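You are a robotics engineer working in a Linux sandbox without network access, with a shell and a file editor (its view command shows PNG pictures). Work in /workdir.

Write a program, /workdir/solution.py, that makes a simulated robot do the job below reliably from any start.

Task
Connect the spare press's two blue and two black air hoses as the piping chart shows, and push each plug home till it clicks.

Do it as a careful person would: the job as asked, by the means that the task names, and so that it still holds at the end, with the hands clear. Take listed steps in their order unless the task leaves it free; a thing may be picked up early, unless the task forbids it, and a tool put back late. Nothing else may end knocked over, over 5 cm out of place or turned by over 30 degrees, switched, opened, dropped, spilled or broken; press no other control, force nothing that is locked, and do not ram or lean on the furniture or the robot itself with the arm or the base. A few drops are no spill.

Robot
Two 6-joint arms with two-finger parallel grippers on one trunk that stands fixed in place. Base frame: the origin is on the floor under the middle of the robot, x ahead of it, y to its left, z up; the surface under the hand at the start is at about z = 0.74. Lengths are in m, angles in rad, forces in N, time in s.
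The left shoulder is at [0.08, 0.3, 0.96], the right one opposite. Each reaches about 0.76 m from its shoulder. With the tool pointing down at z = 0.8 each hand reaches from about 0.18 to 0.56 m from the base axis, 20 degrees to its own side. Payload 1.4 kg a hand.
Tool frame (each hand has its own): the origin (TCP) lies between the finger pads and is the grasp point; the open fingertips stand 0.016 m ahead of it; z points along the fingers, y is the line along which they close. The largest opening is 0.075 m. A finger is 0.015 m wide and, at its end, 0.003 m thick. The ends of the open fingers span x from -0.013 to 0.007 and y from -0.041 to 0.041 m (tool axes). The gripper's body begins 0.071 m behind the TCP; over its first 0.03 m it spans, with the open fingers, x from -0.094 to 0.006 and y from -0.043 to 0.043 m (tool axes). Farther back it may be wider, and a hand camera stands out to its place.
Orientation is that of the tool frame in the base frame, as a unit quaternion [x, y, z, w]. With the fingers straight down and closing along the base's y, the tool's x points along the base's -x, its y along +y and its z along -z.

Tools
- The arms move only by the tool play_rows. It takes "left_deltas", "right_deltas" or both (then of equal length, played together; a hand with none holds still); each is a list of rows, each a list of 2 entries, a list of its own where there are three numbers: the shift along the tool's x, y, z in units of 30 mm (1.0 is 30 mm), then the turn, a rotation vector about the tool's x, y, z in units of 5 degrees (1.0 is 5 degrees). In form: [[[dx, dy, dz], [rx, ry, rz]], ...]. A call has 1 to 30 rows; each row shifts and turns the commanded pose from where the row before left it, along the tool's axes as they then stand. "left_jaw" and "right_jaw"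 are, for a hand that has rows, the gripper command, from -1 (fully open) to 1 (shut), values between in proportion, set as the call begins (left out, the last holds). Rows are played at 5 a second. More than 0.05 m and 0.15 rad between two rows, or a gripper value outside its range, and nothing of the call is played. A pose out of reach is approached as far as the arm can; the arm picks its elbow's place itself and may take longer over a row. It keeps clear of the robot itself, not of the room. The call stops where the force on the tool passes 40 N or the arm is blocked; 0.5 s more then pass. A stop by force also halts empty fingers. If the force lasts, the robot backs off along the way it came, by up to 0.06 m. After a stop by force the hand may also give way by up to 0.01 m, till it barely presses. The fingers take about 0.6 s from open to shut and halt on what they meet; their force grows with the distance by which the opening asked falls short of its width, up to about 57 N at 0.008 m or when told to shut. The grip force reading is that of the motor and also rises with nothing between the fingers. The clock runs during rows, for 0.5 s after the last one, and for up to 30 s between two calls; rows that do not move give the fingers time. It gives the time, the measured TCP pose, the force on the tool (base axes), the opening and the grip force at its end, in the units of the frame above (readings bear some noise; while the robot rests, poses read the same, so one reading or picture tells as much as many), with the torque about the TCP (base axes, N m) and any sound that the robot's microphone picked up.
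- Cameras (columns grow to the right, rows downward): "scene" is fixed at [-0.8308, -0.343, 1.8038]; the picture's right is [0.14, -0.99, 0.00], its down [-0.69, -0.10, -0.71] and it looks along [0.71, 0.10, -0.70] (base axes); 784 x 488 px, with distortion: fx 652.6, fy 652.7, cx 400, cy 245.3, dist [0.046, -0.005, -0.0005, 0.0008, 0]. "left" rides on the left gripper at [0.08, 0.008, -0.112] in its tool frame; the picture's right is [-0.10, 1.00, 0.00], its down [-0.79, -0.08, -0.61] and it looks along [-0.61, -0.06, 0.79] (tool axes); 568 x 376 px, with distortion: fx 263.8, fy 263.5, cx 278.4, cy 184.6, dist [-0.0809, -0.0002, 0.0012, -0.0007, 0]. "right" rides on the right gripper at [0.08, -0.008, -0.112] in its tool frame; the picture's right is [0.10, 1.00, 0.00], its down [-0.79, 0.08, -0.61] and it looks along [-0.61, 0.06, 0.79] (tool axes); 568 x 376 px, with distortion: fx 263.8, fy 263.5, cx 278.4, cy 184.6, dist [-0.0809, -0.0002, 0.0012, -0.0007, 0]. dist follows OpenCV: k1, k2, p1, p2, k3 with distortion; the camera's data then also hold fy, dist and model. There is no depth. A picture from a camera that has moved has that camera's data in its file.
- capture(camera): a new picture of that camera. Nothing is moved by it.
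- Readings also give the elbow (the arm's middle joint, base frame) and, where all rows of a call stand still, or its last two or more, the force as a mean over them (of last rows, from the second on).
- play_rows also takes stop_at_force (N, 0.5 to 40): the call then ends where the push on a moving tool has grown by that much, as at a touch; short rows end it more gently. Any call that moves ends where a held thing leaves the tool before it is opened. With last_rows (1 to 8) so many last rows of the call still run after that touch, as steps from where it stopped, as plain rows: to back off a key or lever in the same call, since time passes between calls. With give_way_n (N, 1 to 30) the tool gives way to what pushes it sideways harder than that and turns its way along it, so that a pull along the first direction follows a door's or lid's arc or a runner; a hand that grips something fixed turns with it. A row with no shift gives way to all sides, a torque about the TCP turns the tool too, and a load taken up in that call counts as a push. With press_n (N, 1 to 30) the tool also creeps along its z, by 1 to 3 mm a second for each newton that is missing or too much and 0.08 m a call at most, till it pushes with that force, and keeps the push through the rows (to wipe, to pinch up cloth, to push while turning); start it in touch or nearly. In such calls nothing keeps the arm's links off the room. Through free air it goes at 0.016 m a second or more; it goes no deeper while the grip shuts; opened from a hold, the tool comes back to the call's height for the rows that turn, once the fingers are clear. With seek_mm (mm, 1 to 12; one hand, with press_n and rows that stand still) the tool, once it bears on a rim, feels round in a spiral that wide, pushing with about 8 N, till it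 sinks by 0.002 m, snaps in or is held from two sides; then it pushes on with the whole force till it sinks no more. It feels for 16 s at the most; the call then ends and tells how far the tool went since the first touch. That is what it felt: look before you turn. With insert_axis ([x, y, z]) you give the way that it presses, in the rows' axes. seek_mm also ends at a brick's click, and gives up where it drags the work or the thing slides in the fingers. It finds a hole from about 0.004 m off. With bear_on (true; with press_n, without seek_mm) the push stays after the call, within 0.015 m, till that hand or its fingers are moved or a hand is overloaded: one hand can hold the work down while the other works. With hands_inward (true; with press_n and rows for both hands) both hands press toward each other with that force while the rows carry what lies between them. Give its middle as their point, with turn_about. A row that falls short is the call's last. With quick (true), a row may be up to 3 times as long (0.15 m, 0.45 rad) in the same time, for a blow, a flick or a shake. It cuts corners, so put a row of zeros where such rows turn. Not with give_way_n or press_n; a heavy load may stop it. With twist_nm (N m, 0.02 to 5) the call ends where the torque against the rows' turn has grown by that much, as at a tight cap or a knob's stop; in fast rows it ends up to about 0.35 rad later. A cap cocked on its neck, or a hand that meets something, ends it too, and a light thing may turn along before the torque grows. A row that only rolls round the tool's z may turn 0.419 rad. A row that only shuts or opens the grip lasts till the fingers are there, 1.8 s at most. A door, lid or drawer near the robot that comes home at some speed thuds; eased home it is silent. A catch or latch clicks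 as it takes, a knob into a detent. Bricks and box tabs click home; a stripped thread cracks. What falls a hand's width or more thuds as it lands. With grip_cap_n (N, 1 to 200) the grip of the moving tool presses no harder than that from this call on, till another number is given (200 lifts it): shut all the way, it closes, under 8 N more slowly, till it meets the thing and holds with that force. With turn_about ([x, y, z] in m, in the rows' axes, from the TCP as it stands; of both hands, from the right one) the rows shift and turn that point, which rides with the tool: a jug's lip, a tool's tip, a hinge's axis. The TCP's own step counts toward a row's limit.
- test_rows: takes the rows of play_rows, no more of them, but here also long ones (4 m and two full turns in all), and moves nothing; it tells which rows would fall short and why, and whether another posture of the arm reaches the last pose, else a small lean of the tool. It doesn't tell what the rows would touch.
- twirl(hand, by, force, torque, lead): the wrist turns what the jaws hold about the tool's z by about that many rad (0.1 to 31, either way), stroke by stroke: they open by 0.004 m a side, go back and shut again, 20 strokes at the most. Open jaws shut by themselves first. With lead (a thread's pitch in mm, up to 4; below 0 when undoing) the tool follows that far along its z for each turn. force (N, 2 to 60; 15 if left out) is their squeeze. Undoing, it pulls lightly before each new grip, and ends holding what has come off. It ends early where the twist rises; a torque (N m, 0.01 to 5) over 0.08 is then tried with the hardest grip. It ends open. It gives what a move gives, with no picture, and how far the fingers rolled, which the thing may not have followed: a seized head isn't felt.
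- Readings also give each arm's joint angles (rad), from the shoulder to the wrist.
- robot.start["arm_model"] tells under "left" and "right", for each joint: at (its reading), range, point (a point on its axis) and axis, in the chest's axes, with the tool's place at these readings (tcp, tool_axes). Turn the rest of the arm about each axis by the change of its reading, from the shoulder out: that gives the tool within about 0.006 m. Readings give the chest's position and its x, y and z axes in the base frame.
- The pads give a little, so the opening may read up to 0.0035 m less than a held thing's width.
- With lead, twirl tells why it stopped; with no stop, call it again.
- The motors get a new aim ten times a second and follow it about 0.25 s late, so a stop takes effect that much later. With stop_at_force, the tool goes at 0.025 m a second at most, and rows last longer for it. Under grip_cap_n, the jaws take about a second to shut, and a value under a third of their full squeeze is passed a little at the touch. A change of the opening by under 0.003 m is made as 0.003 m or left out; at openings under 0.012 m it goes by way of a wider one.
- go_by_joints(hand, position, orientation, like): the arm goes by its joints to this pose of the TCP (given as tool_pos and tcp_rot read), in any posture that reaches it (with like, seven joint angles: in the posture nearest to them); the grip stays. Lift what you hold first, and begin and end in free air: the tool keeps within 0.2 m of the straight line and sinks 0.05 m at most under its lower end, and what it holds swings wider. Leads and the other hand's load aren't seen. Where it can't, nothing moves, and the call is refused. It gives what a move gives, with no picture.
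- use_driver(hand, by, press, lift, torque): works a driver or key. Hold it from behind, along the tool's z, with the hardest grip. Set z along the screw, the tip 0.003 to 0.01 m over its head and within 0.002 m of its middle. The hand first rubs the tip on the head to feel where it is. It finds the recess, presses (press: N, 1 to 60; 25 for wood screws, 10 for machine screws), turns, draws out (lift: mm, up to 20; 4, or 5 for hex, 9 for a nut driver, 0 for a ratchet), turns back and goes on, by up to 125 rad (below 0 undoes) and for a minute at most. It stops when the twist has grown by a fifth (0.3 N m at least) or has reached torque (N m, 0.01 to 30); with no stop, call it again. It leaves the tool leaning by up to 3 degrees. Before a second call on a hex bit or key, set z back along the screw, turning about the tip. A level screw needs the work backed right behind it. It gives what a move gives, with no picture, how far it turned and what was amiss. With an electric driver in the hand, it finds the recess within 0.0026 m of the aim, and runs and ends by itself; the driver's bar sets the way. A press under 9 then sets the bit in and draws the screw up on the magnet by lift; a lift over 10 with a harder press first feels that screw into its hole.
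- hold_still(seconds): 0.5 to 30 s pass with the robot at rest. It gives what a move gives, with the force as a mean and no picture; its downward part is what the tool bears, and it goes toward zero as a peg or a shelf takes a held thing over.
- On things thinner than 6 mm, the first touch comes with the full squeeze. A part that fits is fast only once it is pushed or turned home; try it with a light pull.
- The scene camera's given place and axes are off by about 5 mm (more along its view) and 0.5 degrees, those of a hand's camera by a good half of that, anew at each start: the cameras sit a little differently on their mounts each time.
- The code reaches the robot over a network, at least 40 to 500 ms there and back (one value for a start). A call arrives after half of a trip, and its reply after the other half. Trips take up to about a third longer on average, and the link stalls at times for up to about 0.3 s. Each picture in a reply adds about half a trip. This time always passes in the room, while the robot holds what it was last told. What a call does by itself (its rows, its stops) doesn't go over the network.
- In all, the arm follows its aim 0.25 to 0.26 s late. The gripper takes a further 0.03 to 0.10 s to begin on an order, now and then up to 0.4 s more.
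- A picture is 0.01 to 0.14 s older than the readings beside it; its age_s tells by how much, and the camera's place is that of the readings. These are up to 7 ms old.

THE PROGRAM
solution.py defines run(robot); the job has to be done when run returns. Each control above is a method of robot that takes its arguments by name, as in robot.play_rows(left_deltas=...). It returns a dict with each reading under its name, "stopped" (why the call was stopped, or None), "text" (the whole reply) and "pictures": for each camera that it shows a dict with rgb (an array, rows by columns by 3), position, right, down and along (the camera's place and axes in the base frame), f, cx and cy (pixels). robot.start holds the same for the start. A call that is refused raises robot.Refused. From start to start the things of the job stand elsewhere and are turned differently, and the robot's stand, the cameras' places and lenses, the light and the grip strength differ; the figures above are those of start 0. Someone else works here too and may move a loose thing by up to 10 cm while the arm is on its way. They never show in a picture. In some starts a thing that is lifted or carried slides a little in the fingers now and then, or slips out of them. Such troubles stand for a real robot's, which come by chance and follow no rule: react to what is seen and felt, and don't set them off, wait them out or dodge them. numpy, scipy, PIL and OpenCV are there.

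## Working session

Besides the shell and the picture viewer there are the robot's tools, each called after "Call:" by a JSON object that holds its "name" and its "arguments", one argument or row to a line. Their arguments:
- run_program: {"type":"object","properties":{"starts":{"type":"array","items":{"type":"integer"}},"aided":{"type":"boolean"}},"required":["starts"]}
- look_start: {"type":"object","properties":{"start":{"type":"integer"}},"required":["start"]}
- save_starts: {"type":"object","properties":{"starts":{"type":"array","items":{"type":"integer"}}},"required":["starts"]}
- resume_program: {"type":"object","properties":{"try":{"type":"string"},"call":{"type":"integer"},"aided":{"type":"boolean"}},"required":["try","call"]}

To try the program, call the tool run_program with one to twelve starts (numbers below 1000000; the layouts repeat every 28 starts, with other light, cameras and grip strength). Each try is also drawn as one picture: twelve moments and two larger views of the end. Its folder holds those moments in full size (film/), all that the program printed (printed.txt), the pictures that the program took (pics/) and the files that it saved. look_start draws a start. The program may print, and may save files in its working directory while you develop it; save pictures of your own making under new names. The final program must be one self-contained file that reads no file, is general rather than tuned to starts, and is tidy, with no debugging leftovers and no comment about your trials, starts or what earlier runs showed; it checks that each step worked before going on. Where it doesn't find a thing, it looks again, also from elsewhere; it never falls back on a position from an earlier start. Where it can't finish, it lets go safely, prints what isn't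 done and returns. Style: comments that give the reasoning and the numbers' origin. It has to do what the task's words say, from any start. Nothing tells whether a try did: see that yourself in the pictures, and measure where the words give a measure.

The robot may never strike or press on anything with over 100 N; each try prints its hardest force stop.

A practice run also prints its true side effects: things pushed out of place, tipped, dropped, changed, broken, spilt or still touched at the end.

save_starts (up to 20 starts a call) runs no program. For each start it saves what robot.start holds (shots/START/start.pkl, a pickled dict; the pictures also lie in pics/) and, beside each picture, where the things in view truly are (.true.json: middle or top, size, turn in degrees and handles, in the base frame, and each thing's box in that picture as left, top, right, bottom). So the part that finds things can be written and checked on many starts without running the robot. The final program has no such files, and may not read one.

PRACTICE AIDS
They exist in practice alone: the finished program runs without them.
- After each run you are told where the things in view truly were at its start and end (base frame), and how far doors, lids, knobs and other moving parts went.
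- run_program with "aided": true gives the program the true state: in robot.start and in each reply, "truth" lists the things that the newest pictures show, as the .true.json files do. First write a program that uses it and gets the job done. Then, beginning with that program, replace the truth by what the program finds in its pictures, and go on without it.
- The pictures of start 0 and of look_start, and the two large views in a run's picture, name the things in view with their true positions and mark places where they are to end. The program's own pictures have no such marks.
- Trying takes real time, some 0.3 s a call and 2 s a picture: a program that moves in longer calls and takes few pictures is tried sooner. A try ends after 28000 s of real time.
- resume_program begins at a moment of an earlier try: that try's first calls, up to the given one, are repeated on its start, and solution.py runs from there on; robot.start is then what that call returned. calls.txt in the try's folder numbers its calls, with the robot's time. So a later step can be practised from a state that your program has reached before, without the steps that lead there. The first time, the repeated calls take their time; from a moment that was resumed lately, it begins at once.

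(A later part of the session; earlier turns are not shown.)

```bash
cd /workdir && cat src/70_job.py
```

```text
# ---------------------------------------------------------------- the job

MOST_SETBACKS, MOST_MOVES = 24, 36  # a job without trouble takes 3 to 6 moves
MOST_PULLS, MOST_SHOVES, MOST_RETURNS, MOST_CLEARINGS = 4, 12, 6, 4
MOST_SLIDE, MOST_SHIFT = 0.066, 0.044  # how far the press is moved for a while, and left: it has to end within 5 cm


def viewpoint(hand, place, height=0.96, turn=0.0, pitch=0.0):
    """A tool frame from which the camera has the place on the table above the fingers in its picture."""
    x, y = place[:2] - arm_base(hand)[:2]
    return from_polar(hand, np.array([np.clip(np.arctan2(y, x), -2.3, 2.3), np.clip(np.hypot(x, y) - 0.02, 0.24, 0.43),
                                      height, turn, pitch, 0.0]))


class Job:
    def __init__(self, robot):
        self.bench = Bench(robot)
        self.moves = dict.fromkeys(PORT_U, 0)  # how often a plug was to be laid ready for each port
        self.clearings = dict.fromkeys(PORT_U, 0)  # how often another hose has been moved out of its way
        self.calibrated, self.pulls, self.shoves, self.returns = False, 0, 0, 0
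        self.stale = None  # the points of the table that want a new look; None for all

    def calibrate_cameras(self):
        """Fits each camera's place on its hand. Nine tenths of the open fingers' outline show as a rule."""
        bench = self.bench
        for hand, arm in bench.arms.items():
            for bearing in (None, 40, -30):
                if bearing is not None:
                    bench.travel(bench.use(hand), lookout(hand, bearing), WIDEST)
                mount, found = fit_mount(arm.look(), arm.given_mount)
                if found > 0.6 and arm.opening > 0.9 * WIDEST:
                    arm.mount = mount
                    break
            else:
                raise Setback(f'the {hand} fingers do not show clearly')

    def find_press(self):
        bench = self.bench
        for bearing in (None, -30, 40, 0, 75, -55):
            for hand, arm in bench.arms.items():
                if bearing is not None:
                    bench.travel(bench.use(hand), lookout(hand, bearing), 0.02)
                if bench.look(arm, search=True).view is not None:
                    return
        raise Setback('the press is nowhere to be seen')

    def calibrate_arms(self):
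        """Looks at the press from several postures, which tells the joints' offsets from its place."""
        bench = self.bench
        for hand in sorted(SIDE, key=lambda hand: np.linalg.norm(bench.place[:2] - arm_base(hand)[:2])):
            if np.linalg.norm(bench.place[:2] - arm_base(hand)[:2]) < 0.62:
                arm = bench.use(hand)
                for u, height, turn, pitch in ((-0.1, 0.95, 0, 0), (0, 0.92, 30, 10), (0.1, 0.95, 0, 0), (0, 0.92, -30, 0)):
                    bench.travel(arm, viewpoint(hand, apply(bench.press, (u, -0.03, 0)), height, turn * DEG, pitch * DEG), 0.02)
                    bench.look(arm, search=True)
        bench.chart = bench.press

    def zone(self, us, vs):
        """Points that cover that part of the table, in the press's frame."""
        u, v = np.meshgrid(np.arange(min(us), max(us) + MM, 0.025), np.arange(min(vs), max(vs) + MM, 0.025))
        X = apply(self.bench.press, np.c_[u.ravel(), v.ravel(), np.full(u.size, LYING_Z - TABLE)])
        return X[self.bench.room(X) > 0]

    def scan(self, X):
        """Looks at the points from above, each time from where most of the rest shows."""
        bench, views = self.bench, []
        if not len(X):
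            return
        for hand, arm in bench.arms.items():
            stations = itertools.product(range(-60, 136, 15), (0.23, 0.3, 0.37, 0.44), (-60, 0, 60))
            poses = from_polar(hand, np.array([(SIDE[hand] * bearing * DEG, distance, 0.96, turn * DEG, 0, 0)
                                               for bearing, distance, turn in stations]))
            for pose in poses[(bench.clearance(hand, poses, 0.02) > 0.04) & (poses[:, 1, 3] * SIDE[hand] > -0.05)]:
                camera = pose @ arm.mount
                # A plug has to show as a whole.
                shown = np.linalg.norm(X - camera[:3, 3], axis=1) < 0.45
                for d in patch((-20, 20), (-20, 20)):
                    shown &= bench.in_sight(arm.shot, X + d, camera)
                views.append((arm, pose, shown))
        rest = np.ones(len(X), bool)
        while True:
            gains = [(shown & rest).mean() / (1 + np.linalg.norm((arm.pose - pose)[:3, 3])) for arm, pose, shown in views]
            arm, pose, shown = views[np.argmax(gains)]
            if (shown & rest).mean() <= 0.015:
                return
            bench.travel(bench.use(arm.hand), pose, 0.02)
            bench.look(arm)
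            rest &= ~shown

    def pinches(self, paths, port, anchor, otherwise):
        """Ways to take the hoses themselves, with their costs. otherwise is that of the best way to take a plug."""
        bench, colour = self.bench, COLOUR_OF[port]
        if not anchor:  # a loose hose is best held at its waist, and must not be mistaken for a seated one
            seated = [apply(bench.press, mouth(other) - [0, LEG / 2, 0]) for other in bench.plugged if COLOUR_OF[other] == colour]
            stretches = [(stretch, 40 * (WAIST - stretch.back) + (not stretch.side) * DRAGGING / 2)
                         for path in paths for stretch in bench.stretches(colour, path, WAIST - 0.01)
                         if all(np.linalg.norm(stretch.place - place) > 0.14 for place in seated)]
        elif otherwise > 2 * REGRIP:
            if not paths:  # the loose end is out of sight, so the hose is followed from its port
                start = bench.press @ port_frame(anchor, HOME)
                start[2, 3] = LYING_Z
                paths = [bench.trace(Stretch(colour, start))[0][::-1]]
            stretches = [(stretch, REGRIP + 20 * (HOSE_LENGTH - stretch.slack))
                         for stretch in bench.stretches(colour, paths[0], 0.26)]
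        else:
            stretches = []
        return [(cost + more, grip) for stretch, more in stretches for grip, cost in grips_for(bench, stretch)]

    def choose(self, plugs, port, anchor=None, limits=()):
        """The best way to bring one of the plugs nearer to the port: a grip, and where to lay it, or None to seat it.

        anchor holds its hose's other end. With limits, the hose is only laid ready, outside those work zones.
        """
        bench, options, grips = self.bench, [(np.inf, None, None)], []
        ways, side = {} if limits else seaters(bench, port), np.sign(PORT_U[port])
        paths, fuss = [], 0 if anchor else np.clip(15 - 1.5 * self.moves[port], 0, 12)
        for plug in plugs:
            path, bend = bench.trace(plug)
            paths.append(path)
            # Once this plug is seated, the other has to lie beyond the port, where the hand has room. It does if the
            # hose bends that way, uncrossed, and is drawn in from there. Each move in vain makes that count less.
            crossed = np.interp(side * apply(inverse(plug.pose), path[-1])[1], (-0.012, -0.004, 0.06), (0, 0.5, 1))
            u, v, _ = apply(inverse(bench.press), path[-1]) - mouth(port) + [0, LEG, 0]
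            inside = rescale(side * u * min(LEG / np.hypot(u, v), 1), 0.11, 0.05)
            unseen = all(np.linalg.norm(other.place - path[-1]) >= 0.04 for other in bench.loose if other.colour == plug.colour)
            # A plug that is turned far while its hose stays lying throws a loop in it.
            coiled = rescale(np.arccos(unit(plug.pose[:3, 0]) @ bench.press[:3, 1]), 70 * DEG, 115 * DEG)
            for grip, cost in grips_for(bench, plug):
                grips.append((cost + (0 if anchor else DRAGGING), grip))
                if (grip.hand, grip.pitch) in ways and not grip.flip and not grip.roll:
                    options.append((cost + ways[grip.hand, grip.pitch] - min(ways.values())
                                    + fuss * max(bend == side, crossed, inside, unseen, coiled), grip, None))
        if min(cost for cost, _, _ in options) > REGRIP:
            grips += self.pinches(paths, port, anchor, min((cost for cost, _ in grips), default=np.inf))
            grips.sort(key=lambda item: -item[0])  # so that the cheapest of each kind is kept
            best = {(grip.hand, grip.flip, bool(grip.plug.back)): (cost, grip) for cost, grip in grips}
            spots = Spots(bench, anchor, limits)
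            for cost, grip in best.values():
                spot, more = spots.best(grip, port)
                options.append((cost + more, grip, spot))
        return min(options, key=lambda option: option[0])[1:]

    def bring(self, grip, spot, port, anchor=None):
        """Does what was chosen."""
        bench = self.bench
        if grip is None:
            raise Setback('no plug can be taken')
        handling, before = Handling(bench, grip), apply(grip.plug.pose, (0.5 * grip.plug.back, 0, 0))
        self.moves[port] += spot is not None
        try:
            if grip.plug.back:
                handling.pinch()
                bench.forget_hose(grip.plug.colour, grip.plug.path)
            else:
                handling.take()
            if spot is None:
                handling.seat(port, anchor)
            elif anchor and grip.plug.back:
                handling.drag(spot)
            else:
                handling.lay(spot, anchor is None)
        except Setback:
            bench.failed.append(grip)
            handling.give_up(anchor)
            raise
        bench.failed = [old for old in bench.failed if old.plug.colour != grip.plug.colour]
        X = self.zone((-0.56, 0.56), (-0.4, 0.16))
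        after = apply(bench.press, mouth(port)) if spot is None else spot[:3, 3]
        self.stale = X[(np.linalg.norm(X - before, axis=1) < 0.17) | (np.linalg.norm(X - after, axis=1) < 0.28)]

    def free_hose(self):
        """Pulls at a hose that runs under the press. Returns False if there is none."""
        bench, options = self.bench, []
        for plug in bench.loose if self.pulls < MOST_PULLS and not bench.plugged else ():
            pulls = list(pulls_for(bench, plug))
            for (grip, cost), (more, start, length) in itertools.product(grips_for(bench, plug) if pulls else (), pulls):
                poses = shifted(grip.frame(start), np.outer((0, length), start[:3, 0]) + 0.025 * UP)
                ends = tightness(bench.clearance(grip.hand, poses, 0.014)) + strain(bench.arms[grip.hand].angles(poses), 0.3)
                options.append((cost + more + ends.max(), grip, start, length))
        cost, grip, start, length = min(options, key=lambda option: option[0], default=(np.inf, None, None, None))
        if cost == np.inf:
            return False
        self.pulls += 1
        handling = Handling(bench, grip)
        try:
            handling.take()
            handling.draw_out(start, length)
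        except Setback:
            bench.failed.append(grip)
            handling.give_up(None)
            raise
        bench.doubt_press(0.005)
        X = self.zone((-0.56, 0.56), (-0.4, 0.16))
        self.stale = X[np.linalg.norm(X - start[:3, 3], axis=1) < 0.27]
        return True

    def least_room(self):
        """The hand's clearance at the tightest of the empty ports."""
        bench = self.bench
        return min(max(seat_room(bench, hand, port, SEAT_PITCHES[1]) for hand in SIDE)
                   for port in PORT_U if port not in bench.plugged)

    def room_wanted(self):
        """How far each end of the press should go back for the hand to fit between the ports and the platform."""
        bench, start = self.bench, self.bench.place
        best = -np.inf, None
        for left, right in sorted(np.ndindex(13, 13), key=lambda steps: sum(steps) + max(steps)):
            left, right = 0.006 * left, 0.006 * right
            moved = bench.chart @ frame(spin(2, (right - left) / 0.36), (0, (left + right) / 2, 0))
            if left + right > 2 * MOST_SLIDE:
                continue
            bench.place = np.r_[moved[:2, 3], heading_of(moved[:3, 0])]
            room = self.least_room()
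            best = max(best, (room, (left, right)))
            if room > 0.011:
                break
        bench.place = start
        return best[1]

    def shove(self, target, sense, distance, port=None):
        """Slides the press back (sense 1) or forward, with the side of the shut fingers against that point of it."""
        bench, way, options = self.bench, sense * self.bench.press[:3, 1], []
        for hand in SIDE:
            for facing in (1, -1):
                point = np.array([-3, 4.5 * facing * sense, 6]) * MM
                for pitch in (0.0, 12 * DEG, -8 * DEG):
                    R = attitude(heading_of(facing * bench.press[:3, 0]), pitch)
                    line = frame(R, apply(bench.press, target) - R @ point)
                    q = bench.arms[hand].angles(shifted(line, distance * way))
                    room = bench.clearance(hand, shifted(line, np.outer([-0.012], way)), SHUT, port)[0]
                    if room > 0.002 and joint_room(q) > 0:
                        aim = q + jacobian(hand, q, point).T @ way * 24 / STIFFNESS
                        options.append((min(room, 0.012) * 40 + min(joint_room(aim), 0.4) - abs(pitch), hand, line, point))
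        if not options:
            raise Setback('the press cannot be reached')
        _, hand, line, point = max(options, key=lambda option: option[0])
        arm, near = bench.use(hand), -0.009 * way
        bench.travel(arm, shifted(line, near + 0.06 * UP), SHUT)
        before = bench.press
        bench.look(arm)
        line = bench.press @ inverse(before) @ line
        arm.follow([shifted(line, near + z * UP) for z in (0.03, 0.012)], 0.012)
        arm.settle(shifted(line, near), 1.5 * MM)
        arm.follow([line], 0.012, free=False)
        for force in (4, 9):
            arm.push(line, point, force * way)
        start = last = way @ apply(arm.pose, point)
        for _ in range(30):  # the force eases off as the press moves, or it would run on
            arm.push(line, point, force * way)
            now = way @ apply(arm.pose, point)
            moved = now - start - 0.25 * MM * (force - 9)  # so much the arm gives, unread
            if moved > distance - 5 * MM or force > 26:
                break
            force, last = force + 1.2 - 0.16 * (now - last) / MM - 0.6 * (moved > 3 * MM), now
        arm.relax()
        arm.follow([shifted(arm.pose, -0.012 * way), shifted(arm.pose, -0.012 * way + 0.05 * UP)], 0.012, free=False)
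        bench.press_slid(target[0], sense * max(moved, 0))
        self.look_at_press(arm, target[0] / 2)
        if self.stale is not None:
            self.stale = np.vstack([self.stale, self.zone((-0.3, 0.3), (-0.1, 0.16))])

    def look_at_press(self, arm, u=0.0):
        bench = self.bench
        for turn in (0, 30, -30):
            bench.travel(arm, viewpoint(arm.hand, apply(bench.press, (u, -0.03, 0)), 0.95, turn * DEG), 0.02)
            if bench.look(arm, search=True).view is not None:
                return
        raise Setback('the press is out of sight')

    def make_room(self):
        """Slides the press back from the platform, end by end, if the hand would not fit in between."""
        bench = self.bench
        while self.shoves < MOST_SHOVES and self.least_room() < (0.005 if bench.plugged else 0.009):
            now = inverse(bench.chart) @ bench.press
            short = self.room_wanted() - apply(now, [(-0.18, 0, 0), (0.18, 0, 0)])[:, 1]
            spare = MOST_SLIDE - np.linalg.norm(now[:2, 3])
            free = [port for port in (('LEFT A', 'LEFT B'), ('RIGHT A', 'RIGHT B'))[short.argmax()] if port not in bench.plugged]
            if short.max() < 0.003 or spare < 0.004 or not free:
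                return
            self.shoves += 1
            self.shove(mouth(free[0]), 1, min(short.max() + 0.004, 0.03, spare / 0.5), free[0])

    def draw_back(self):
        """While the press stands too far from its place, pushes it forward at the cylinder that is farther back."""
        bench, ends = self.bench, np.array([(-0.18, 0.053, 0.05), (0.18, 0.053, 0.05)])
        while self.returns < MOST_RETURNS:
            moved = inverse(bench.chart) @ bench.press
            excess = np.linalg.norm(moved[:2, 3]) - MOST_SHIFT
            if excess < 0 or moved[1, 3] < 0.01:
                return
            self.returns += 1
            self.shove(ends[apply(moved, ends)[:, 1].argmax()], -1, min(2 * excess + 0.012, 0.03))

    def clear_away(self, plugs, port, limit):
        """Moves one of these plugs' hoses out of the port's work zone. Returns False if that can't be done."""
        outer = [hose[1] for hose in HOSES if self.bench.plugged.isdisjoint(hose)]
        begun = sum(len(self.bench.plugged.intersection(hose)) == 1 for hose in HOSES)
        plugs = [plug for plug in plugs if any(COLOUR_OF[other] == plug.colour for other in outer)]
        if not plugs or begun > 1 or self.clearings[port] == MOST_CLEARINGS:
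            return False
        colour = plugs[0].colour
        # It is laid ready for its own port if it can be, but not where other hoses are to be seated before it.
        own = [other for other in outer if COLOUR_OF[other] == colour][-1]
        limits = [np.sign(PORT_U[other]) * STAGE for other in outer[:outer.index(own)] if other != port]
        limits.append(limit + np.sign(limit) * 0.03)
        grip, spot = self.choose([plug for plug in plugs if plug.colour == colour], own, None, limits)
        if grip is not None:
            self.clearings[port] += 1
            self.bring(grip, spot, own)
        return grip is not None

    def begin_hose(self, port, paths):
        """Does the next thing toward seating the first plug of a hose. paths holds each loose plug's hose."""
        bench, colour = self.bench, COLOUR_OF[port]
        own = [plug for plug in paths if plug.colour == colour]
        if own and bench.unplugged(colour) > 2:
            nearest = min(own, key=lambda plug: np.linalg.norm(paths[plug] - apply(bench.press, mouth(port)), axis=1).mean())
            own = [plug for plug in own if plug is nearest or np.linalg.norm(plug.place - paths[nearest][-1]) < 0.04]
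        grip, spot = self.choose(own, port)
        # Its other plug will land up to 0.19 m beyond the port, and is hard to take well if it lies on a hose there.
        ready = grip is not None and spot is None
        limit = np.sign(PORT_U[port]) * ((abs(PORT_U[port]) + 0.19 if ready else STAGE) - 0.03 * self.clearings[port])
        others = [plug for plug, path in paths.items() if plug not in own and work_zone(bench, path, limit).mean() > 0.15]
        if others and others[0].colour == colour and not ready:
            others += own  # either of two alike hoses may go
        if not self.clear_away(others, port, limit):
            self.bring(grip, spot, port)

    def end_hose(self, port, anchor, paths):
        """Does the next thing toward seating the second plug of the hose that anchor holds."""
        bench, colour = self.bench, COLOUR_OF[port]
        plugs, bend = [plug for plug in paths if plug.colour == colour], apply(bench.press, mouth(anchor) - [0, LEG, 0])

        def doubt(plug):
            """Its hose has to bend in front of the anchor, and should not lead to another loose plug."""
            paired = any(np.linalg.norm(other.place - paths[plug][-1]) < 0.03 for other in plugs if other is not plug)
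            return np.linalg.norm(plug.bend - bend) + 0.1 * paired

        mates = [plug for plug in sorted(plugs, key=doubt)[:1] if doubt(plug) < 0.24 or bench.unplugged(colour) == 1]
        if mates and mates[0].crowding > 0.5 and any(grip.plug.colour == colour for grip in bench.failed[-1:]):
            others = [plug for plug, path in paths.items()
                      if plug is not mates[0] and np.linalg.norm(path - mates[0].place, axis=1).min() < 0.03]
            if self.clear_away(others, port, np.sign(PORT_U[anchor]) * STAGE):
                return
        self.bring(*self.choose(mates, port, anchor), port, anchor)

    def step(self):
        """Does the next thing that is wanted, from a fresh look."""
        bench = self.bench
        # A hose that is begun comes first. Its outer port does, so that the other plug trails on the open table.
        colour, *ports = min((hose for hose in HOSES if not bench.plugged.issuperset(hose[1:])), key=bench.plugged.isdisjoint)
        port, other = sorted(ports, key=lambda port: port in bench.plugged)
        self.make_room()
        self.survey(colour)
        if self.free_hose():
            return
        paths = {plug: bench.trace(plug)[0] for plug in bench.loose}
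        if other in bench.plugged:
            self.end_hose(port, other, paths)
        else:
            self.begin_hose(port, paths)

    def inspect(self):
        """Looks the ports over, and takes up again any that twice shows empty and never plugged."""
        bench, empty = self.bench, dict.fromkeys(self.bench.plugged, 0)
        for arm in bench.arms.values():
            arm.pops = 0
        for u, turn in ((-0.09, 0), (0.09, 0), (-0.14, 30), (0.14, -30), (0, 0)):
            if not empty:
                return
            place = apply(bench.press, (u, -0.06, 0))
            arm = bench.use(min(SIDE, key=lambda hand: np.linalg.norm(place - arm_base(hand))))
            bench.travel(arm, viewpoint(arm.hand, place, 0.95, turn * DEG), 0.02)
            shot = bench.look(arm)
            for port in list(empty):
                verdict = shows_plug(shot, port, COLOUR_OF[port])
                empty[port] += verdict is not None
                if verdict:
                    del empty[port]
        bench.plugged -= {port for port, count in empty.items() if count > 1}

    def survey(self, colour):
        """Looks again where things may have moved, and after a setback all over, farther out too if a plug is missing."""
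        bench = self.bench
        if self.stale is not None:
            self.scan(self.stale)
            return
        self.scan(self.zone((-0.52, 0.52), (-0.36, 0.12)))
        if sum(plug.colour == colour for plug in bench.loose) < bench.unplugged(colour):
            X = self.zone((-0.66, 0.66), (-0.52, 0.24))
            u, v, _ = apply(inverse(bench.press), X).T
            table = np.maximum(bench.ground['table'], 1 - bench.ground['seen'])
            self.scan(X[((np.abs(u) > 0.52) | (np.abs(v + 0.12) > 0.24)) & (blur(table, 8)[cells_of(X)] > 0.5)])

    def prepare(self):
        if not self.calibrated:
            self.calibrate_cameras()
            self.find_press()
            self.calibrate_arms()
            self.calibrated = True
        self.scan(self.zone((-0.52, 0.52), (-0.36, 0.12)))
        while self.free_hose():
            self.scan(self.stale)
        self.stale = np.zeros((0, 3))

    def work(self):
        """Goes on from a fresh look after each setback, till the job is done or there is no hope of it."""
        bench, prepared, setbacks = self.bench, False, 0
        while setbacks < MOST_SETBACKS and sum(self.moves.values()) < MOST_MOVES:
            try:
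                if not prepared:
                    self.prepare()
                    prepared = True
                if any(arm.pops for arm in bench.arms.values()):
                    self.inspect()
                    raise Setback('a plug was heard to pop out')
                if len(bench.plugged) < len(PORT_U):
                    self.step()
                    continue
                self.draw_back()
                self.inspect()
                if len(bench.plugged) == len(PORT_U):
                    return
                raise Setback('a plug has come out')
            except Setback as why:
                print(f'Setback: {why}')
                setbacks, self.stale = setbacks + 1, None

    def finish(self):
        try:
            if self.calibrated:
                self.draw_back()
        except Setback as why:
            print(f'The press could not be put back: {why}')
        for arm in self.bench.arms.values():
            try:
                self.bench.park(arm)
            except Setback as why:
                print(f'The {arm.hand} arm could not be parked: {why}')
        missing = [f'{colour} plug in port {port}' for port, colour in COLOUR_OF.items() if port not in self.bench.plugged]
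        print('Not done: ' + ', '.join(missing) if missing else 'All eight plugs have clicked home.')


def run(robot):
    job = Job(robot)
    job.work()
    job.finish()
```

```bash
cd /workdir && cat src/65_hands.py; cat dev/hook.py; cat dev/d10.py
```

```text
# ---------------------------------------------------------------- handling a plug

HIGH_Z, LOW_Z = 1.03, 0.84  # at the first a hose held at its waist hangs clear of the table, at the second it trails on it
ROCKING = np.array([0, 1, 2, 3, 2, 1, 0, -1, -2, -3, -2, -1, 0]) / 3  # up and down once, in 2.6 s
FIRST_DEPTH = 1.7 * MM  # how deep the tip seems to be when it bears on the port's mouth with 4 N
LOOKS_FARTHER = 2.3 * MM  # than it is: light and blur make a held plug look thin


class Handling:
    """One hand's dealings with one plug."""

    def __init__(self, bench, grip):
        self.bench, self.grip, self.colour = bench, grip, grip.plug.colour
        self.arm = bench.use(grip.hand)
        self.marks = None  # how the held plug showed when it was taken
        self.seen = np.eye(4)  # the press as the last picture had it, relative to the running estimate
        self.blind = False  # whether the platform hides the port

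    def sight(self, known, within):
        """Looks for the plug again. Returns it with its frame fitted finely, and whether it showed."""
        shot = self.bench.look(self.arm)
        close = [plug for plug in self.bench.loose if plug.colour == self.colour and plug.pose[:3, 0] @ known.pose[:3, 0] > 0.7
                 and np.linalg.norm(plug.place - known.place) < within and plug.shot is shot]
        if not close and behind_platform(known.pose, shot.pose):
            return known, True
        plug = min(close, key=lambda plug: np.linalg.norm(plug.place - known.place), default=known)
        pose, found = fit_plug(shot, self.colour, shot.pose, plug.pose, LYING, (4, 3, 2, 1.5) if close else (9, 6, 4, 3, 2, 1.5))
        if found > 0.4:
            plug.pose = pose
        return plug, bool(close) or found > 0.4

    def touch_down(self, goal):
        """Lowers the hand in small steps till it no longer follows. Returns whether it has met something."""
        arm = self.arm
        for height in np.arange(4, -22, -3.5) * MM:
            for down in (0, 2.5, 5):  # friction alone may hold it up against a few newtons
                before = arm.pose[2, 3]
                arm.follow([shifted(goal, height * UP)], 0.012, free=False, down=down)
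                if before - arm.pose[2, 3] > (1.2 + 0.3 * bool(down)) * MM or arm.pose[2, 3] < goal[2, 3] + height + 2.5 * MM:
                    break
            else:
                arm.follow([shifted(goal, (height + MM) * UP)], 0.012, free=False)
                return True
        return False

    def level_plug(self, pose):
        """Takes a plug whose arched hose lifts its tail lightly and presses it flat. Returns its frame in tool axes."""
        arm, slope = self.arm, -pose[2, 0]
        rise = max(RIM[0] * slope + RIM[1] - 0.007, 0)  # it rests on the rim of its barrel
        ray = unit(pose[:3, 3] - (arm.pose @ arm.mount)[:3, 3])
        tail = apply(shifted(pose, ray / ray[2] * rise), (-0.012, 0, 0))
        lying = frame(spin(2, heading_of(pose[:3, 0])), tail + 0.012 * level(heading_of(pose[:3, 0])))
        arm.settle(shifted(self.grip.frame(lying), (rise + 0.012 * slope) * UP), 1.2 * MM)
        held = inverse(arm.pose) @ lying
        arm.grip(SHUT, 5)
        self.touch_down(self.grip.frame(lying))
        return held

    def take(self):
        bench, arm, grip = self.bench, self.arm, self.grip
        plug = grip.plug
        bench.travel(arm, shifted(grip.frame(plug.pose), HOVER * UP), 0.03)
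        plug, showed = self.sight(plug, 0.035)
        if not showed:
            raise Setback('the plug is not where it was')
        grip.plug = plug
        opening, aside = plug.faces[0] - plug.faces[1], np.mean(plug.faces)
        goal = grip.frame(plug.pose, aside)
        if bench.clearance(arm.hand, goal[None], opening)[0] < MM:
            raise Setback('there is no room for the hand')
        arm.follow([shifted(goal, 0.045 * UP), shifted(goal, 0.024 * UP)], 0.015, opening)
        plug, _ = self.sight(plug, 0.015)
        for attempt in range(4):
            if attempt:
                arm.follow([shifted(arm.pose, 0.016 * UP)], 0.012)
            goal = grip.frame(plug.pose, aside)
            arm.settle(shifted(goal, 0.016 * UP), 1.2 * MM)
            arm.follow([shifted(goal, 0.008 * UP)], 0.012, free=False)
            if not self.touch_down(goal):
                raise Setback('the fingers find no table')
            if bench.room(arm.pose[:3, 3] - 0.01 * UP) > 0.012:
                bench.touched_table(arm, grip.plug.crowding < 0.25)
            plug, _ = self.sight(plug, 0.015)
            miss = untwist(inverse(arm.pose) @ grip.frame(plug.pose, aside))
            if abs(miss[3]) < 2.5 * MM and abs(miss[4]) < 4 * MM and abs(miss[2]) < 10 * DEG and abs(miss[1]) < 6 * DEG:
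                break
        if lowest_tip(arm.pose, arm.opening) > TABLE + 8 * MM:  # higher than on a flat hose: shutting might kink one
            raise Setback('the fingers rest on something')
        bench.forget_hose(self.colour, bench.trace(plug)[0])
        # The plug lies on what the fingertips rest on, which may be other hoses.
        ray = unit(plug.place - (arm.pose @ arm.mount)[:3, 3])
        guess = inverse(arm.pose) @ shifted(plug.pose, ray / ray[2] * (lowest_tip(arm.pose, arm.opening) - TABLE))
        if plug.pose[2, 0] < -np.sin(8 * DEG):
            guess = self.level_plug(arm.pose @ guess)
        arm.grip(SHUT)
        # The pads centre the plug and turn it along themselves.
        along = unit(guess[:3, 0] * [1, 0, 1])
        across = np.array([0, np.sign(guess[1, 1]), 0])
        arm.held = frame(np.c_[along, across, np.cross(along, across)], guess[:3, 3] * [1, 0, 1])
        if not self.holds:
            raise Setback('the fingers hold no plug, or more than one')
        arm.follow([shifted(arm.pose, z * UP) for z in (0.015, 0.04)], 0.012)

    def measure_hold(self):
        arm = self.arm
        if behind_platform(arm.pose @ arm.held, arm.pose @ arm.mount):
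            arm.follow([shifted(arm.pose, 0.04 * UP)], 0.012)
        shot = arm.look()  # out of the hand's deep shadow
        arm.held, found = fit_plug(shot, self.colour, arm.mount, arm.held, PINCHED)
        if found < 0.35:
            raise Setback('the plug does not show in the fingers')
        # Among other hoses it may have lain higher or lower than the fingertips told. Its size in the picture
        # tells its distance only roughly, but shows a gross error.
        by_size = fit_plug(shot, self.colour, arm.mount, arm.held, UNSURE)[0]
        farther = self.ray @ (by_size - arm.held)[:3, 3] - LOOKS_FARTHER
        if abs(farther) > (3.5 if self.grip.plug.crowding > 0.6 else 7) * MM:
            arm.held = shifted(arm.held, farther * self.ray)
        self.note_hold(shot)

    def pinch(self):
        """Takes the hose itself."""
        bench, arm, grip = self.bench, self.arm, self.grip
        pose, offsets = grip.plug.pose, np.arange(-16, 17)
        bench.travel(arm, shifted(grip.frame(pose), HOVER * UP), 0.026)
        for height in (0.03, 0.012):
            shot = arm.look()
            across = apply(pose, patch(range(-20, 1, 4), offsets) - 3 * MM * UP)
            shown = sample(shot.maps[self.colour], shot.project(across)).reshape(-1, len(offsets)).mean(0)
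            shown = ndimage.uniform_filter1d(shown, 5)
            if shown.max() < 0.25:
                raise Setback('the hose is not where it was')
            pose = pose @ frame(np.eye(3), (0, offsets[np.argmax(shown - 0.02 * np.abs(offsets))] * MM, 0))
            arm.settle(shifted(grip.frame(pose), height * UP), 2 * MM)
        self.touch_down(grip.frame(pose))
        arm.grip(SHUT)
        arm.held = usual_hold(grip.flip, grip.pitch)
        if not self.holds:
            raise Setback('the fingers hold no hose, or more than one')

    @property
    def holds(self):
        """Whether the fingers stand as far apart as one plug or one hose is thick, less what the pads give."""
        return 0.002 < self.arm.opening < 0.0085 if self.grip.plug.back else 0.0095 < self.arm.opening < 0.016

    @property
    def ray(self):
        """From the camera toward the held plug, in tool axes."""
        return unit((self.arm.held - self.arm.mount)[:3, 3])

    @property
    def tip(self):
        return apply(self.arm.held, (TIP, 0, 0))

    @property
    def covers_nose(self):
        """Whether the fingers would meet the fitting, which reaches 3.7 mm above the axis where they lie."""
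        edge = apply(inverse(self.arm.held), FINGER[:4, [2, 1, 0]] * [1, 0, 1])
        return np.interp(3.7 * MM, edge[:, 2], edge[:, 0]) > TIP - HOME - 0.5 * MM

    def note_hold(self, shot):
        self.marks = landmarks(shot, self.colour, inverse(self.arm.held) @ self.arm.mount)

    def check_hold(self, shot):
        """Allows for it if the plug has slid in the fingers.

        What lies behind it may mimic one of its edges, so the collar and both flanks have to agree.
        """
        arm = self.arm
        if not self.holds:
            raise Setback('the plug has slipped out')
        if not behind_platform(arm.pose @ arm.held, arm.pose @ arm.mount):
            ahead, *wider = landmarks(shot, self.colour, inverse(arm.held) @ arm.mount) - self.marks
            if abs(ahead) > 1.2 and (-np.sign(ahead) * np.array(wider) > 0.4).all():
                along = unit(np.cross(np.cross(self.ray, arm.held[:3, 0]), self.ray))
                arm.held = shifted(arm.held, along * ahead / shot.focal[1] * np.linalg.norm((arm.held - arm.mount)[:3, 3]))

    def release(self):
        arm = self.arm
        arm.relax()
        if arm.held is not None or arm.opening < 0.016:
            arm.grip(max(arm.opening, 0.012) + 0.011)
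        arm.held = None
        rise = shifted(arm.pose, np.outer((0.01, 0.025, 0.05), UP))
        arm.follow([*arm.reachable(rise[:2]), arm.within_reach(rise[2])], 0.015, free=False)

    def lay(self, spot, high=True):
        """Lays the hose down with what is held at that frame, drawing it in so that the rest trails behind."""
        bench, arm = self.bench, self.arm
        goal, side, (runs, _) = self.grip.frame(spot), self.grip.plug.side, run_in(bench, self.grip, spot)
        runs = runs if high else runs[2:]  # lifted, a trailing hose may catch on the platform
        bench.travel(arm, runs[0], None, HIGH_Z if high else LOW_Z, 0.03 if high and not side else 0.11, 0.03)
        if not self.holds:
            raise Setback('the plug has slipped out')
        arm.follow([*runs[1:], shifted(goal, 0.01 * UP)], 0.015)
        self.touch_down(goal)
        self.release()

    def drag(self, spot):
        """Draws a pinched hose, whose other end is seated, to that frame on a low and straight way, or till it is taut."""
        arm = self.arm
        for pose in drag_way(arm.pose, self.grip.frame(spot)):
            arm.follow([pose], 0.012, free=False)
            if np.linalg.norm((pose - arm.pose)[:3, 3]) > 0.025:  # about 4 N
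                break
        arm.relax()
        self.touch_down(shifted(arm.pose, (self.grip.frame(spot) - arm.pose)[2, 3] * UP))
        self.release()

    def draw_out(self, start, length):
        """Takes the plug to that frame, pulls it that far straight on with as much force as it takes, and lets go."""
        arm, way, force = self.arm, start[:3, 0], 4
        line = shifted(self.grip.frame(start), 0.025 * UP)
        arm.follow([between(arm.pose, line, share) for share in (0.3, 0.6, 1)], 0.015, free=False)
        last = 0
        for _ in range(40):
            stopped = arm.push(line, self.tip, force * way)
            now = way @ (apply(arm.pose, self.tip) - apply(line, self.tip))
            if now > length or force > 23 or stopped or not self.holds:
                break
            force, last = max(force + 2 - 0.2 * (now - last) / MM, 4), now
        arm.relax()
        if now > length - 0.05 and now - last > 0.025:  # when the hose comes free, the hand runs on toward the table's edge
            now = min(length, PULLS[0]) - 0.02
            arm.follow([shifted(line, now * way)], 0.015, free=False)
        self.touch_down(shifted(line, now * way - 0.025 * UP))
        self.release()

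    def depth(self, port, free=True, search=False):
        """The held plug's tip relative to the port's mouth, and the press's frame.

        That is the one of a new picture, or, where the platform hides too much, of the last that showed it.
        """
        bench, arm = self.bench, self.arm
        self.blind = behind_platform(bench.press @ port_frame(port, 0), arm.pose @ arm.mount)
        if search or not self.blind:
            shot = bench.look(arm, search)
            if free:  # at the port, its ring spoils the plug's outline
                self.check_hold(shot)
            if shot.view is not None:
                self.seen = inverse(bench.press) @ arm.pose @ arm.mount @ inverse(shot.view)
            elif search or not free or behind_platform(bench.press @ port_frame('4' if PORT_U[port] > 0 else '1', 0), shot.pose):
                self.blind = True
            else:
                raise Setback('the press is not where it was')
        press = bench.press @ self.seen
        return apply(inverse(press) @ arm.pose, self.tip) - mouth(port), press

    def line_at(self, port, press):
        """The tool's frame with the tip in the port's mouth, and the way in."""
        return press @ port_frame(port, 0) @ inverse(self.arm.held), press[:3, 1]

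    def line_up(self, port, offset):
        """Brings the tip before the port by sight. Returns the tool's frame for the first touch, and the way in."""
        arm = self.arm
        for depth, within in ((-0.005, 1.5 * MM), (-0.004, 0.7 * MM), (-0.003, 0.7 * MM), (-0.003, 1 * MM)):
            tip, press = self.depth(port, depth == -0.005)
            line, way = self.line_at(port, shifted(press, press[:3, :3] @ offset))
            if np.hypot(*(tip - offset)[::2]) < within and tip[1] > -0.0065 and depth > -0.005:
                break
            if self.covers_nose or self.bench.clearance(arm.hand, line[None], 0.014, port)[0] < -5 * MM:
                raise Setback('the plug sits badly in the fingers')
            arm.settle(shifted(line, depth * way), 0.5 * MM, self.tip, 3)
        return line, way

    def feed(self, line, way):
        """Moves along the line till the plug meets something. Returns how far its tip then is beside the line.

        A push through free air would swing the tip upward.
        """
        arm = self.arm
        for depth in np.arange(-1, 14, 2) * MM:
            goal = shifted(line, depth * way)
            arm.follow([goal], 0.012, free=False)
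            miss = apply(goal, self.tip) - apply(arm.pose, self.tip)
            if way @ miss > 2.8 * MM or np.linalg.norm(np.cross(way, miss)) > 3 * MM:
                break
        return np.linalg.norm(np.cross(way, miss))

    def rocking(self, port, angle):
        """Nods up and down by that angle, as far as the hand has room."""
< truncated lines 283-302 >
... self.tip) - start) - (arm.snaps > snaps) * HOME / 2
            if slid > 5 * MM:
                self.bench.press_slid(PORT_U[port], slid)
            if arm.snaps > snaps:
                return
            before, (tip, press) = apply(press, mouth(port)), self.depth(port, False)
            moved = way @ (apply(press, mouth(port)) - before) > 4 * MM
            force, slides = force + 1.15 * (not moved), slides + moved

    def before_port(self, port, press, height):
        """The tool's frame with the tip that high above the port and 12 mm before it, or as far as there is room.

        Within 18 mm of the robot's body the arm stays short of its goal. Nose down, the hand leans less far back.
        """
        arm = self.arm
        gaps, nods = (a.ravel() for a in np.meshgrid(np.arange(12 * MM, 4.5 * MM - height / 2, -MM), np.array([0, 3, 6]) * DEG))
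        tips = frame(spin(2, np.pi / 2) @ spin(1, nods), mouth(port) + np.outer(gaps, (0, -1, 0)) + height * UP)
        poses = press @ tips @ frame(np.eye(3), (-TIP, 0, 0)) @ inverse(arm.held)
        got = gaps + np.nan_to_num(body_room(arm.hand, arm.angles(poses), 0.014) - 0.018).clip(max=0)
        room = self.bench.clearance(arm.hand, poses, 0.014, port).clip(max=0.009)
        return poses[np.argmax(3 * room + got.clip(max=0.005) + 0.1 * gaps - 0.025 * nods)]

    def duck(self, anchor):
        """Carries the plug low over the anchor's and dips it beside the cylinder, so that its hose slips under the platform.

        Carried higher all the way, the hose rides up the platform's side and may stay leaning on it.
        Returns whether there was need and room for that.
        """
        bench, arm, side = self.bench, self.arm, np.sign(PORT_U[anchor])
        if bench.room(apply(bench.press, (side * 0.08, -0.18, 0.09))) > 0.05:
            return False
        v, z = (a.ravel() for a in np.meshgrid(np.arange(-0.1, -0.06, 0.005), np.arange(0.025, 0.06, 0.005)))
        poses = bench.press @ frame(spin(2, np.pi / 2), np.c_[np.full(len(v), side * 0.097), v, z]) @ inverse(arm.held)
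        cost = 0.1 * tightness(bench.clearance(arm.hand, poses, 0.014) - 3 * MM) + z
        if np.isfinite(cost.min()):
            bench.travel(arm, poses[cost.argmin()], None, LOW_Z - 0.02, 0.11, 0.025)
        return np.isfinite(cost.min())

    def approach(self, port, ducked):
        """Brings the plug down in front of the port, looking on the way.

        It keeps low if its hose has ducked under the platform, which would else turn it in the fingers.
        """
        bench, arm = self.bench, self.arm
        for top in (0.025 if ducked else 0.05, 0.05, 0.05):
            bench.travel(arm, self.before_port(port, bench.press, top), None, LOW_Z - 0.05 + top, 0.11, 0.025)
            _, press = self.depth(port, search=True)
            if arm.shot.view is not None and np.linalg.norm((self.before_port(port, press, top) - arm.pose)[:3, 3]) < 0.025:
                break
        else:
            raise Setback('the port is not where it was')
        arm.follow([self.before_port(port, press, z) for z in np.linspace((top + 0.025) / 2, 0.025, 2)], 0.012)
        _, press = self.depth(port)
        arm.follow([self.before_port(port, press, z) for z in (0.012, 0)], 0.012)

    def try_bore(self, port, line, way, wary):
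        """Pushes gently, then harder. Returns where the tip is at the first push, and whether it is in the bore."""
        arm = self.arm
        arm.push(line, self.tip, 4 * way)
        first = self.depth(port, False)[0] - [0, 2.5 * MM * self.blind, 0]  # the joints' readings add what the arm bends
        # A tip that stops early is farther from the camera than it seemed, so it is too low, and would be cocked.
        if wary and first[1] < FIRST_DEPTH - (3 if self.blind else 1.2) * MM:
            return first, False
        arm.push(line, self.tip, 11 * way, self.rocking(port, 2.5 * DEG))
        # In the bore it gains 1.6 to 4 mm between these pushes, on the rim 0.6 mm at most.
        return first, self.depth(port, False)[0][1] - first[1] > (1.3 + 4.2 * self.blind) * MM

    def listen(self):
        """If the hose's other plug has come out, seating this one would leave that lying among the seated hoses."""
        if self.arm.pops:
            raise Setback('a plug was heard to pop out')

    def seat(self, port, anchor=None):
        bench, arm = self.bench, self.arm
        self.listen()
        self.measure_hold()
        self.approach(port, anchor is not None and self.duck(anchor))
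        self.listen()
        snaps = arm.snaps
        for attempt, offset in enumerate(np.array([(0, 0, 0)] * 3 + [(0, 0, 2.5), (0, 0, -2.5), (2, 0, 0), (-2, 0, 0)]) * MM):
            line, way = self.line_up(port, offset)
            first, entered = None, False
            try:
                if self.feed(line, way) < 3 * MM:
                    first, entered = self.try_bore(port, line, way, attempt < 2)
                if entered:
                    self.press_home(port, snaps, np.clip(first[2], -1.5 * MM, 1.5 * MM))
            except Setback as why:
                print(why)
                entered = True
            if arm.snaps > snaps:
                bench.plugged.add(port)
                self.release()
                return
            arm.relax()
            for _ in range(1 + entered):
                arm.follow([shifted(arm.pose, -0.007 * way)], 0.012, free=False)
            if entered:
                break  # the plug has turned in the fingers, so it is gripped anew
            if first is not None:  # where it met the port tells how far from the camera the tip really is
                ray = unit(self.tip - arm.mount[:3, 3])
                farther = (FIRST_DEPTH - first[1]) / (way @ arm.pose[:3, :3] @ ray)
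                arm.held = shifted(arm.held, ray * np.clip(farther, -0.01, 0.01))
                if not behind_platform(arm.pose @ arm.held, arm.pose @ arm.mount):
                    self.note_hold(arm.look())
        raise Setback(f'the plug does not go into port {port}')

    def give_up(self, anchor):
        """After a setback: lays down a plug that is still held, where it can be taken again, and lifts the hand."""
        bench, arm, grip = self.bench, self.arm, self.grip
        arm.relax()
        if arm.held is not None and self.holds and arm.pose[2, 3] > TABLE + 0.03:
            spots = Spots(bench, anchor)
            cost = spots.cost + spots.reach(grip.hand, grip.flip, grip.pitch, 15 * DEG)
            cost = cost + 6 * np.linalg.norm(spots.frames[:, :3, 3] - grip.plug.place, axis=1)
            cost = cost + np.abs(wrap(heading_of(spots.frames[:, :3, 0]) - heading_of(grip.plug.pose[:3, 0])))
            for spot in spots.frames[np.argsort(cost)[[0, 10, 40]]]:
                try:
                    return self.lay(spot, False)
                except Setback:
                    if not self.holds:
                        break
        if arm.held is not None or arm.pose[2, 3] < TRAVEL_Z:
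            self.release()


# ================= development only
import pickle as _pk, traceback as _tb, time as _time, sys as _sys
np.set_printoptions(precision=4,suppress=True,linewidth=200)
LOG=[];NOW={'n':0,'truth':None};_OUT=open('log.txt','w')
def say(*a): print('[%d]'%NOW['n'],*[np.round(x,4) if isinstance(x,(float,np.floating)) else x for x in a],file=_OUT,flush=True)
class Tap:
    def __init__(s,r): s._r=r;s.start=r.start;s.Refused=r.Refused
    def __getattr__(s,k):
        f=getattr(s._r,k)
        def g(**a):
            r=f(**a);NOW['n']+=1
            if k=='capture': NOW['truth']=r.get('truth');NOW['pic']=r['pictures'][a['camera']]
            else:
                x=[l for l in r['text'].split('\n') if not l.startswith(('left_','right_','chest','time','stops so')) and 'allow a turn' not in l and 'was blocked' not in l]
                if x: say('   >',[l[:150] for l in x])
            return r
        return g
_look=Arm.look
def _logged(arm):
    sh=_look(arm);b=NOW['bench']
    LOG.append(dict(n=NOW['n'],hand=arm.hand,pic={k:v for k,v in NOW['pic'].items() if k!='rgb'},png=cv2.imencode('.png',NOW['pic']['rgb'])[1],pose=sh.pose,view=None,opening=sh.opening,mount=arm.mount,q=arm.q,error=arm.error,place=b.place,truth=NOW['truth'],tool=arm.pose,plugged=set(b.plugged),held=arm.held))
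    return sh
Arm.look=_logged
def _wrap(cls,name,before=None,after=None):
    f=getattr(cls,name)
    def g(s,*a,**k):
        if before: before(s,*a,**k)
        r=f(s,*a,**k)
        if after: after(s,r,*a,**k)
        return r
    setattr(cls,name,g)
def _b(s,r,*a,**k): NOW['bench']=s
_wrap(Bench,'__init__',after=_b)
def _b(s,r,*a,**k): LOG[-1].update(pose=r.pose,view=r.view,place=s.place)
_wrap(Bench,'look',after=_b)
def _dir(t):
    y=(t['yaw']-90)*DEG;s=np.sin(t['tilt']*DEG);d=np.array([np.cos(y)*s,np.sin(y)*s,-np.cos(t['tilt']*DEG)]);return d*np.sign(d@NOW['bench'].press[:3,1])
def uvh(T): b=NOW['bench'];u,v,z=apply(inverse(b.press),T[:3,3])*1e3;return '(%d,%d,%d)'%(u,v,wrap(heading_of(T[:3,0])-b.place[2]-np.pi/2)/DEG)
def loose(): return ' '.join(p.colour[2]+uvh(p.pose)+'%.1f'%p.crowding for p in NOW['bench'].loose)
def true_plug(c):
    T=[t for t in NOW['truth'] or [] if 'plug' in t['name']]
    return min(T,key=lambda t:np.linalg.norm(t['centre']-c)) if T else None
def true_press():
    T=[t for t in NOW['truth'] or [] if t['name']=='spare press']
    return frame(spin(2,T[0]['yaw']*DEG),[*T[0]['centre'][:2],.74]) if T else None
def _b(s,r,port,*a,**k):
    t=true_plug((s.arm.pose@s.arm.held)[:3,3]);P=true_press();x=''
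    if t and P is not None: x=' true %s dir %s press %s'%(((apply(inverse(P),t['centre']+.02*_dir(t))-mouth(port))*1e3).round(1),(_dir(t)@P[:3,:3]/DEG)[::2].round(),(P[:2,3]*1e3).round())
    say('  tip',(r[0]*1e3).round(1),((inverse(r[1])@s.arm.pose@s.arm.held)[:3,0]/DEG)[::2].round(),'' if LOG[-1]['view'] is not None else 'NOVIEW',x)
_wrap(Handling,'depth',after=_b)
def _a(s,*a): g=s.grip;say('take',g.plug.colour,uvh(g.plug.pose),g.hand,'flip',g.flip,'pitch %d roll %d'%(round(g.pitch/DEG),round(g.roll/DEG)),'crowd %.2f'%g.plug.crowding)
_a0=_a
def _b(s,r,*a):
    a=s.arm;t=true_plug((a.pose@a.held)[:3,3])
    say(' held',(a.held[:3,3]*1e3).round(1),'tilt %.1f'%(np.arcsin((a.pose@a.held)[2,0])/DEG),'true',t and (t['tilt']-90,t['centre'][2]),'w',a.opening,'crowd %.2f'%s.grip.plug.crowding)
_wrap(Handling,'take',_a);_wrap(Handling,'measure_hold',None,_b)
_wrap(Handling,'pinch',lambda s:(_a0(s),say('  PINCH',s.grip.plug.back)),lambda s,r:say('  w',s.arm.opening))
_wrap(Handling,'lay',lambda s,spot,*a,**k:say('lay',uvh(spot),a))
_wrap(Handling,'drag',lambda s,spot:say('lay',uvh(spot),'DRAG'),lambda s,r,spot:say('  dragged to',uvh(s.arm.pose)))
_wrap(Handling,'level_plug',lambda s,p:say('  LEVEL tilt %.0f'%(np.arcsin(p[2,0])/DEG)),lambda s,r,*a:say('  levelled',(r[:3,3]*1e3).round(1),s.arm.opening))
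_wrap(Handling,'draw_out',lambda s,spot,n:say('lay',uvh(spot),'PULL',n))
_wrap(Handling,'seat',lambda s,port,*a:say('seat',port))
def _b(s,r,*a):
    s.arm.look();b=s.bench
    say('  duck',uvh(s.arm.pose@s.arm.held),'z %d'%((s.arm.pose@s.arm.held)[2,3]*1e3),*['%s%s^%d'%(t['name'][:3],(apply(inverse(b.press),t['centre'])*1e3+[0,0,740]).astype(int),t['top_z']*1e3) for t in NOW['truth'] or [] if 'air hose' in t['name']])
_wrap(Handling,'duck',after=_b)
_wrap(Handling,'touch_down',after=lambda s,r,goal:(not r or abs(s.arm.pose[2,3]-goal[2,3])>.003) and say('  touch',r,((s.arm.pose[:3,3]-goal[:3,3])*1e3).round(1)))
def _a(s,*a): s._h=s.arm.held
def _b(s,r,*a):
    if s._h is not s.arm.held: say('  SLID',(untwist(inverse(s._h)@s.arm.held)/np.repeat([DEG,MM],3)).round(1))
_wrap(Handling,'check_hold',_a,_b)
def _b(s,r,line,point,force,*a,**k): NOW['F']=np.linalg.norm(force[:2]);NOW.setdefault('pushes',[]).append('%.0f:%.1f%s'%(NOW['F'],1e3*unit(force*[1,1,0])@(apply(s.pose,point)-apply(line,point)),('/%.0f'%(1e3*(apply(s.pose,point)-apply(line,point))[2]))+('B' if r else '')+'^%.1f'%force[2]))
_wrap(Arm,'push',after=_b)
_wrap(Arm,'relax',lambda s:NOW.get('pushes') and say('  pushes',*NOW.pop('pushes')))
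_wrap(Job,'scan',after=lambda s,r,*a,**k:say('scan',loose()))
MOVES=[]
_play=Arm.play
def _p(s,aims,*a,**k):
    q=s.q;fr=_sys._getframe(1);r=_play(s,aims,*a,**k)
    if len(aims): MOVES.append(dict(n=NOW['n'],hand=s.hand,q0=q,aims=np.array(aims),q1=s.q,r=r,by=fr.f_code.co_name,free=fr.f_locals.get('free'),held=s.held is not None,lag=s.lag.copy(),goals=fr.f_locals.get('goals')))
    return r
Arm.play=_p
def save(): _pk.dump(MOVES,open('moves.pkl','wb'));_pk.dump(LOG,open('log.pkl','wb'))
VERB=False
def _b(s,r,poses,*a,**k):
    if VERB: say('    follow',((s.pose[:3,3]-poses[-1][:3,3])*1e3).round(1),'dq',((s.q-s.joints(poses)[-1])*1e3).round(),'turn',((s.joints(poses)[-1]-s._q)*1e3).round(),'lag',(s.lag*1e3).round().ravel().astype(int))
def _a(s,*a,**k): s._q=s.q
_wrap(Arm,'follow',_a,_b)
def _b(s,r,t,sense,d,port=None):
    b=s.bench;P=true_press();say('shoved',port,d*sense,'F',NOW.get('F'),'moved',(untwist(inverse(b.chart)@b.press)/np.repeat([DEG,MM],3))[2:5].round(1),'err',None if P is None else ((b.press-P)[:2,3]*1e3).round(1),'room',[round(1e3*max(seat_room(b,h,p,SEAT_PITCHES[1]) for h in SIDE)) for p in PORT_U])
_wrap(Job,'shove',after=_b)
_wrap(Job,'room_wanted',after=lambda s,r:say('room wanted',r))
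_si=Setback.__init__
def _b(s,why): _si(s,why);say('SETBACK',why,[f.name for f in _tb.extract_stack()[-7:-1] if f.name!='g'],'openings',[a.opening for a in NOW['bench'].arms.values()])
Setback.__init__=_b
def _b(s,r,plugs,port,*a): say('choose',port,a,'of',len(plugs),r[0] and (uvh(r[0].plug.pose),r[0].plug.back),None if r[1] is None else uvh(r[1]))
_wrap(Job,'choose',after=_b)
def _b(s,r,line,way): a=s.arm;t=apply(a.held,(TIP,0,0));say('  fed',((apply(a.pose,t)-apply(line,t))@s.bench.press[:3,:3]*1e3).round(1))
_wrap(Handling,'feed',after=_b)
def run(robot):
    robot=Tap(robot);j=Job(robot);t0=_time.process_time()
    try: j.work();j.finish()
    except Exception: _tb.print_exc(file=_sys.stdout,limit=-3)
    b=j.bench;print('cpu %d'%(_time.process_time()-t0),'moves',sum(j.moves.values()),'shift',(untwist(inverse(b.chart)@b.press)/np.repeat([DEG,MM],3))[2:5].round());save()
print=lambda *a,_p=print,**k: None if str(a[0]).startswith('Setback:') else _p(*a,**k)
MOST_SETBACKS=8
exec(open('/workdir/dev/lib.py').read())
# what the next step would do at RUN:n with moves count k (RUN:n:k)
class Stop(Exception): pass
def fake(s,grip,spot,port,anchor=None):
    print('  ',port,grip and (uvh(b,grip.plug.pose),grip.hand,grip.flip,round(grip.pitch/DEG),'back %.3f'%grip.plug.back),'SEAT' if spot is None else uvh(b,spot));raise Stop
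Job.bring=fake;Job.make_room=lambda s:None;Job.survey=lambda s,c:None
for spec in sys.argv[1:]:
    run,n,k=spec.split(':');job,b=bench_at(run,int(n));print(spec,' '.join(p.colour[2]+uvh(b,p.pose) for p in b.loose))
    job.moves=dict.fromkeys(PORT_U,int(k))
    try: job.step()
    except Stop: pass
```

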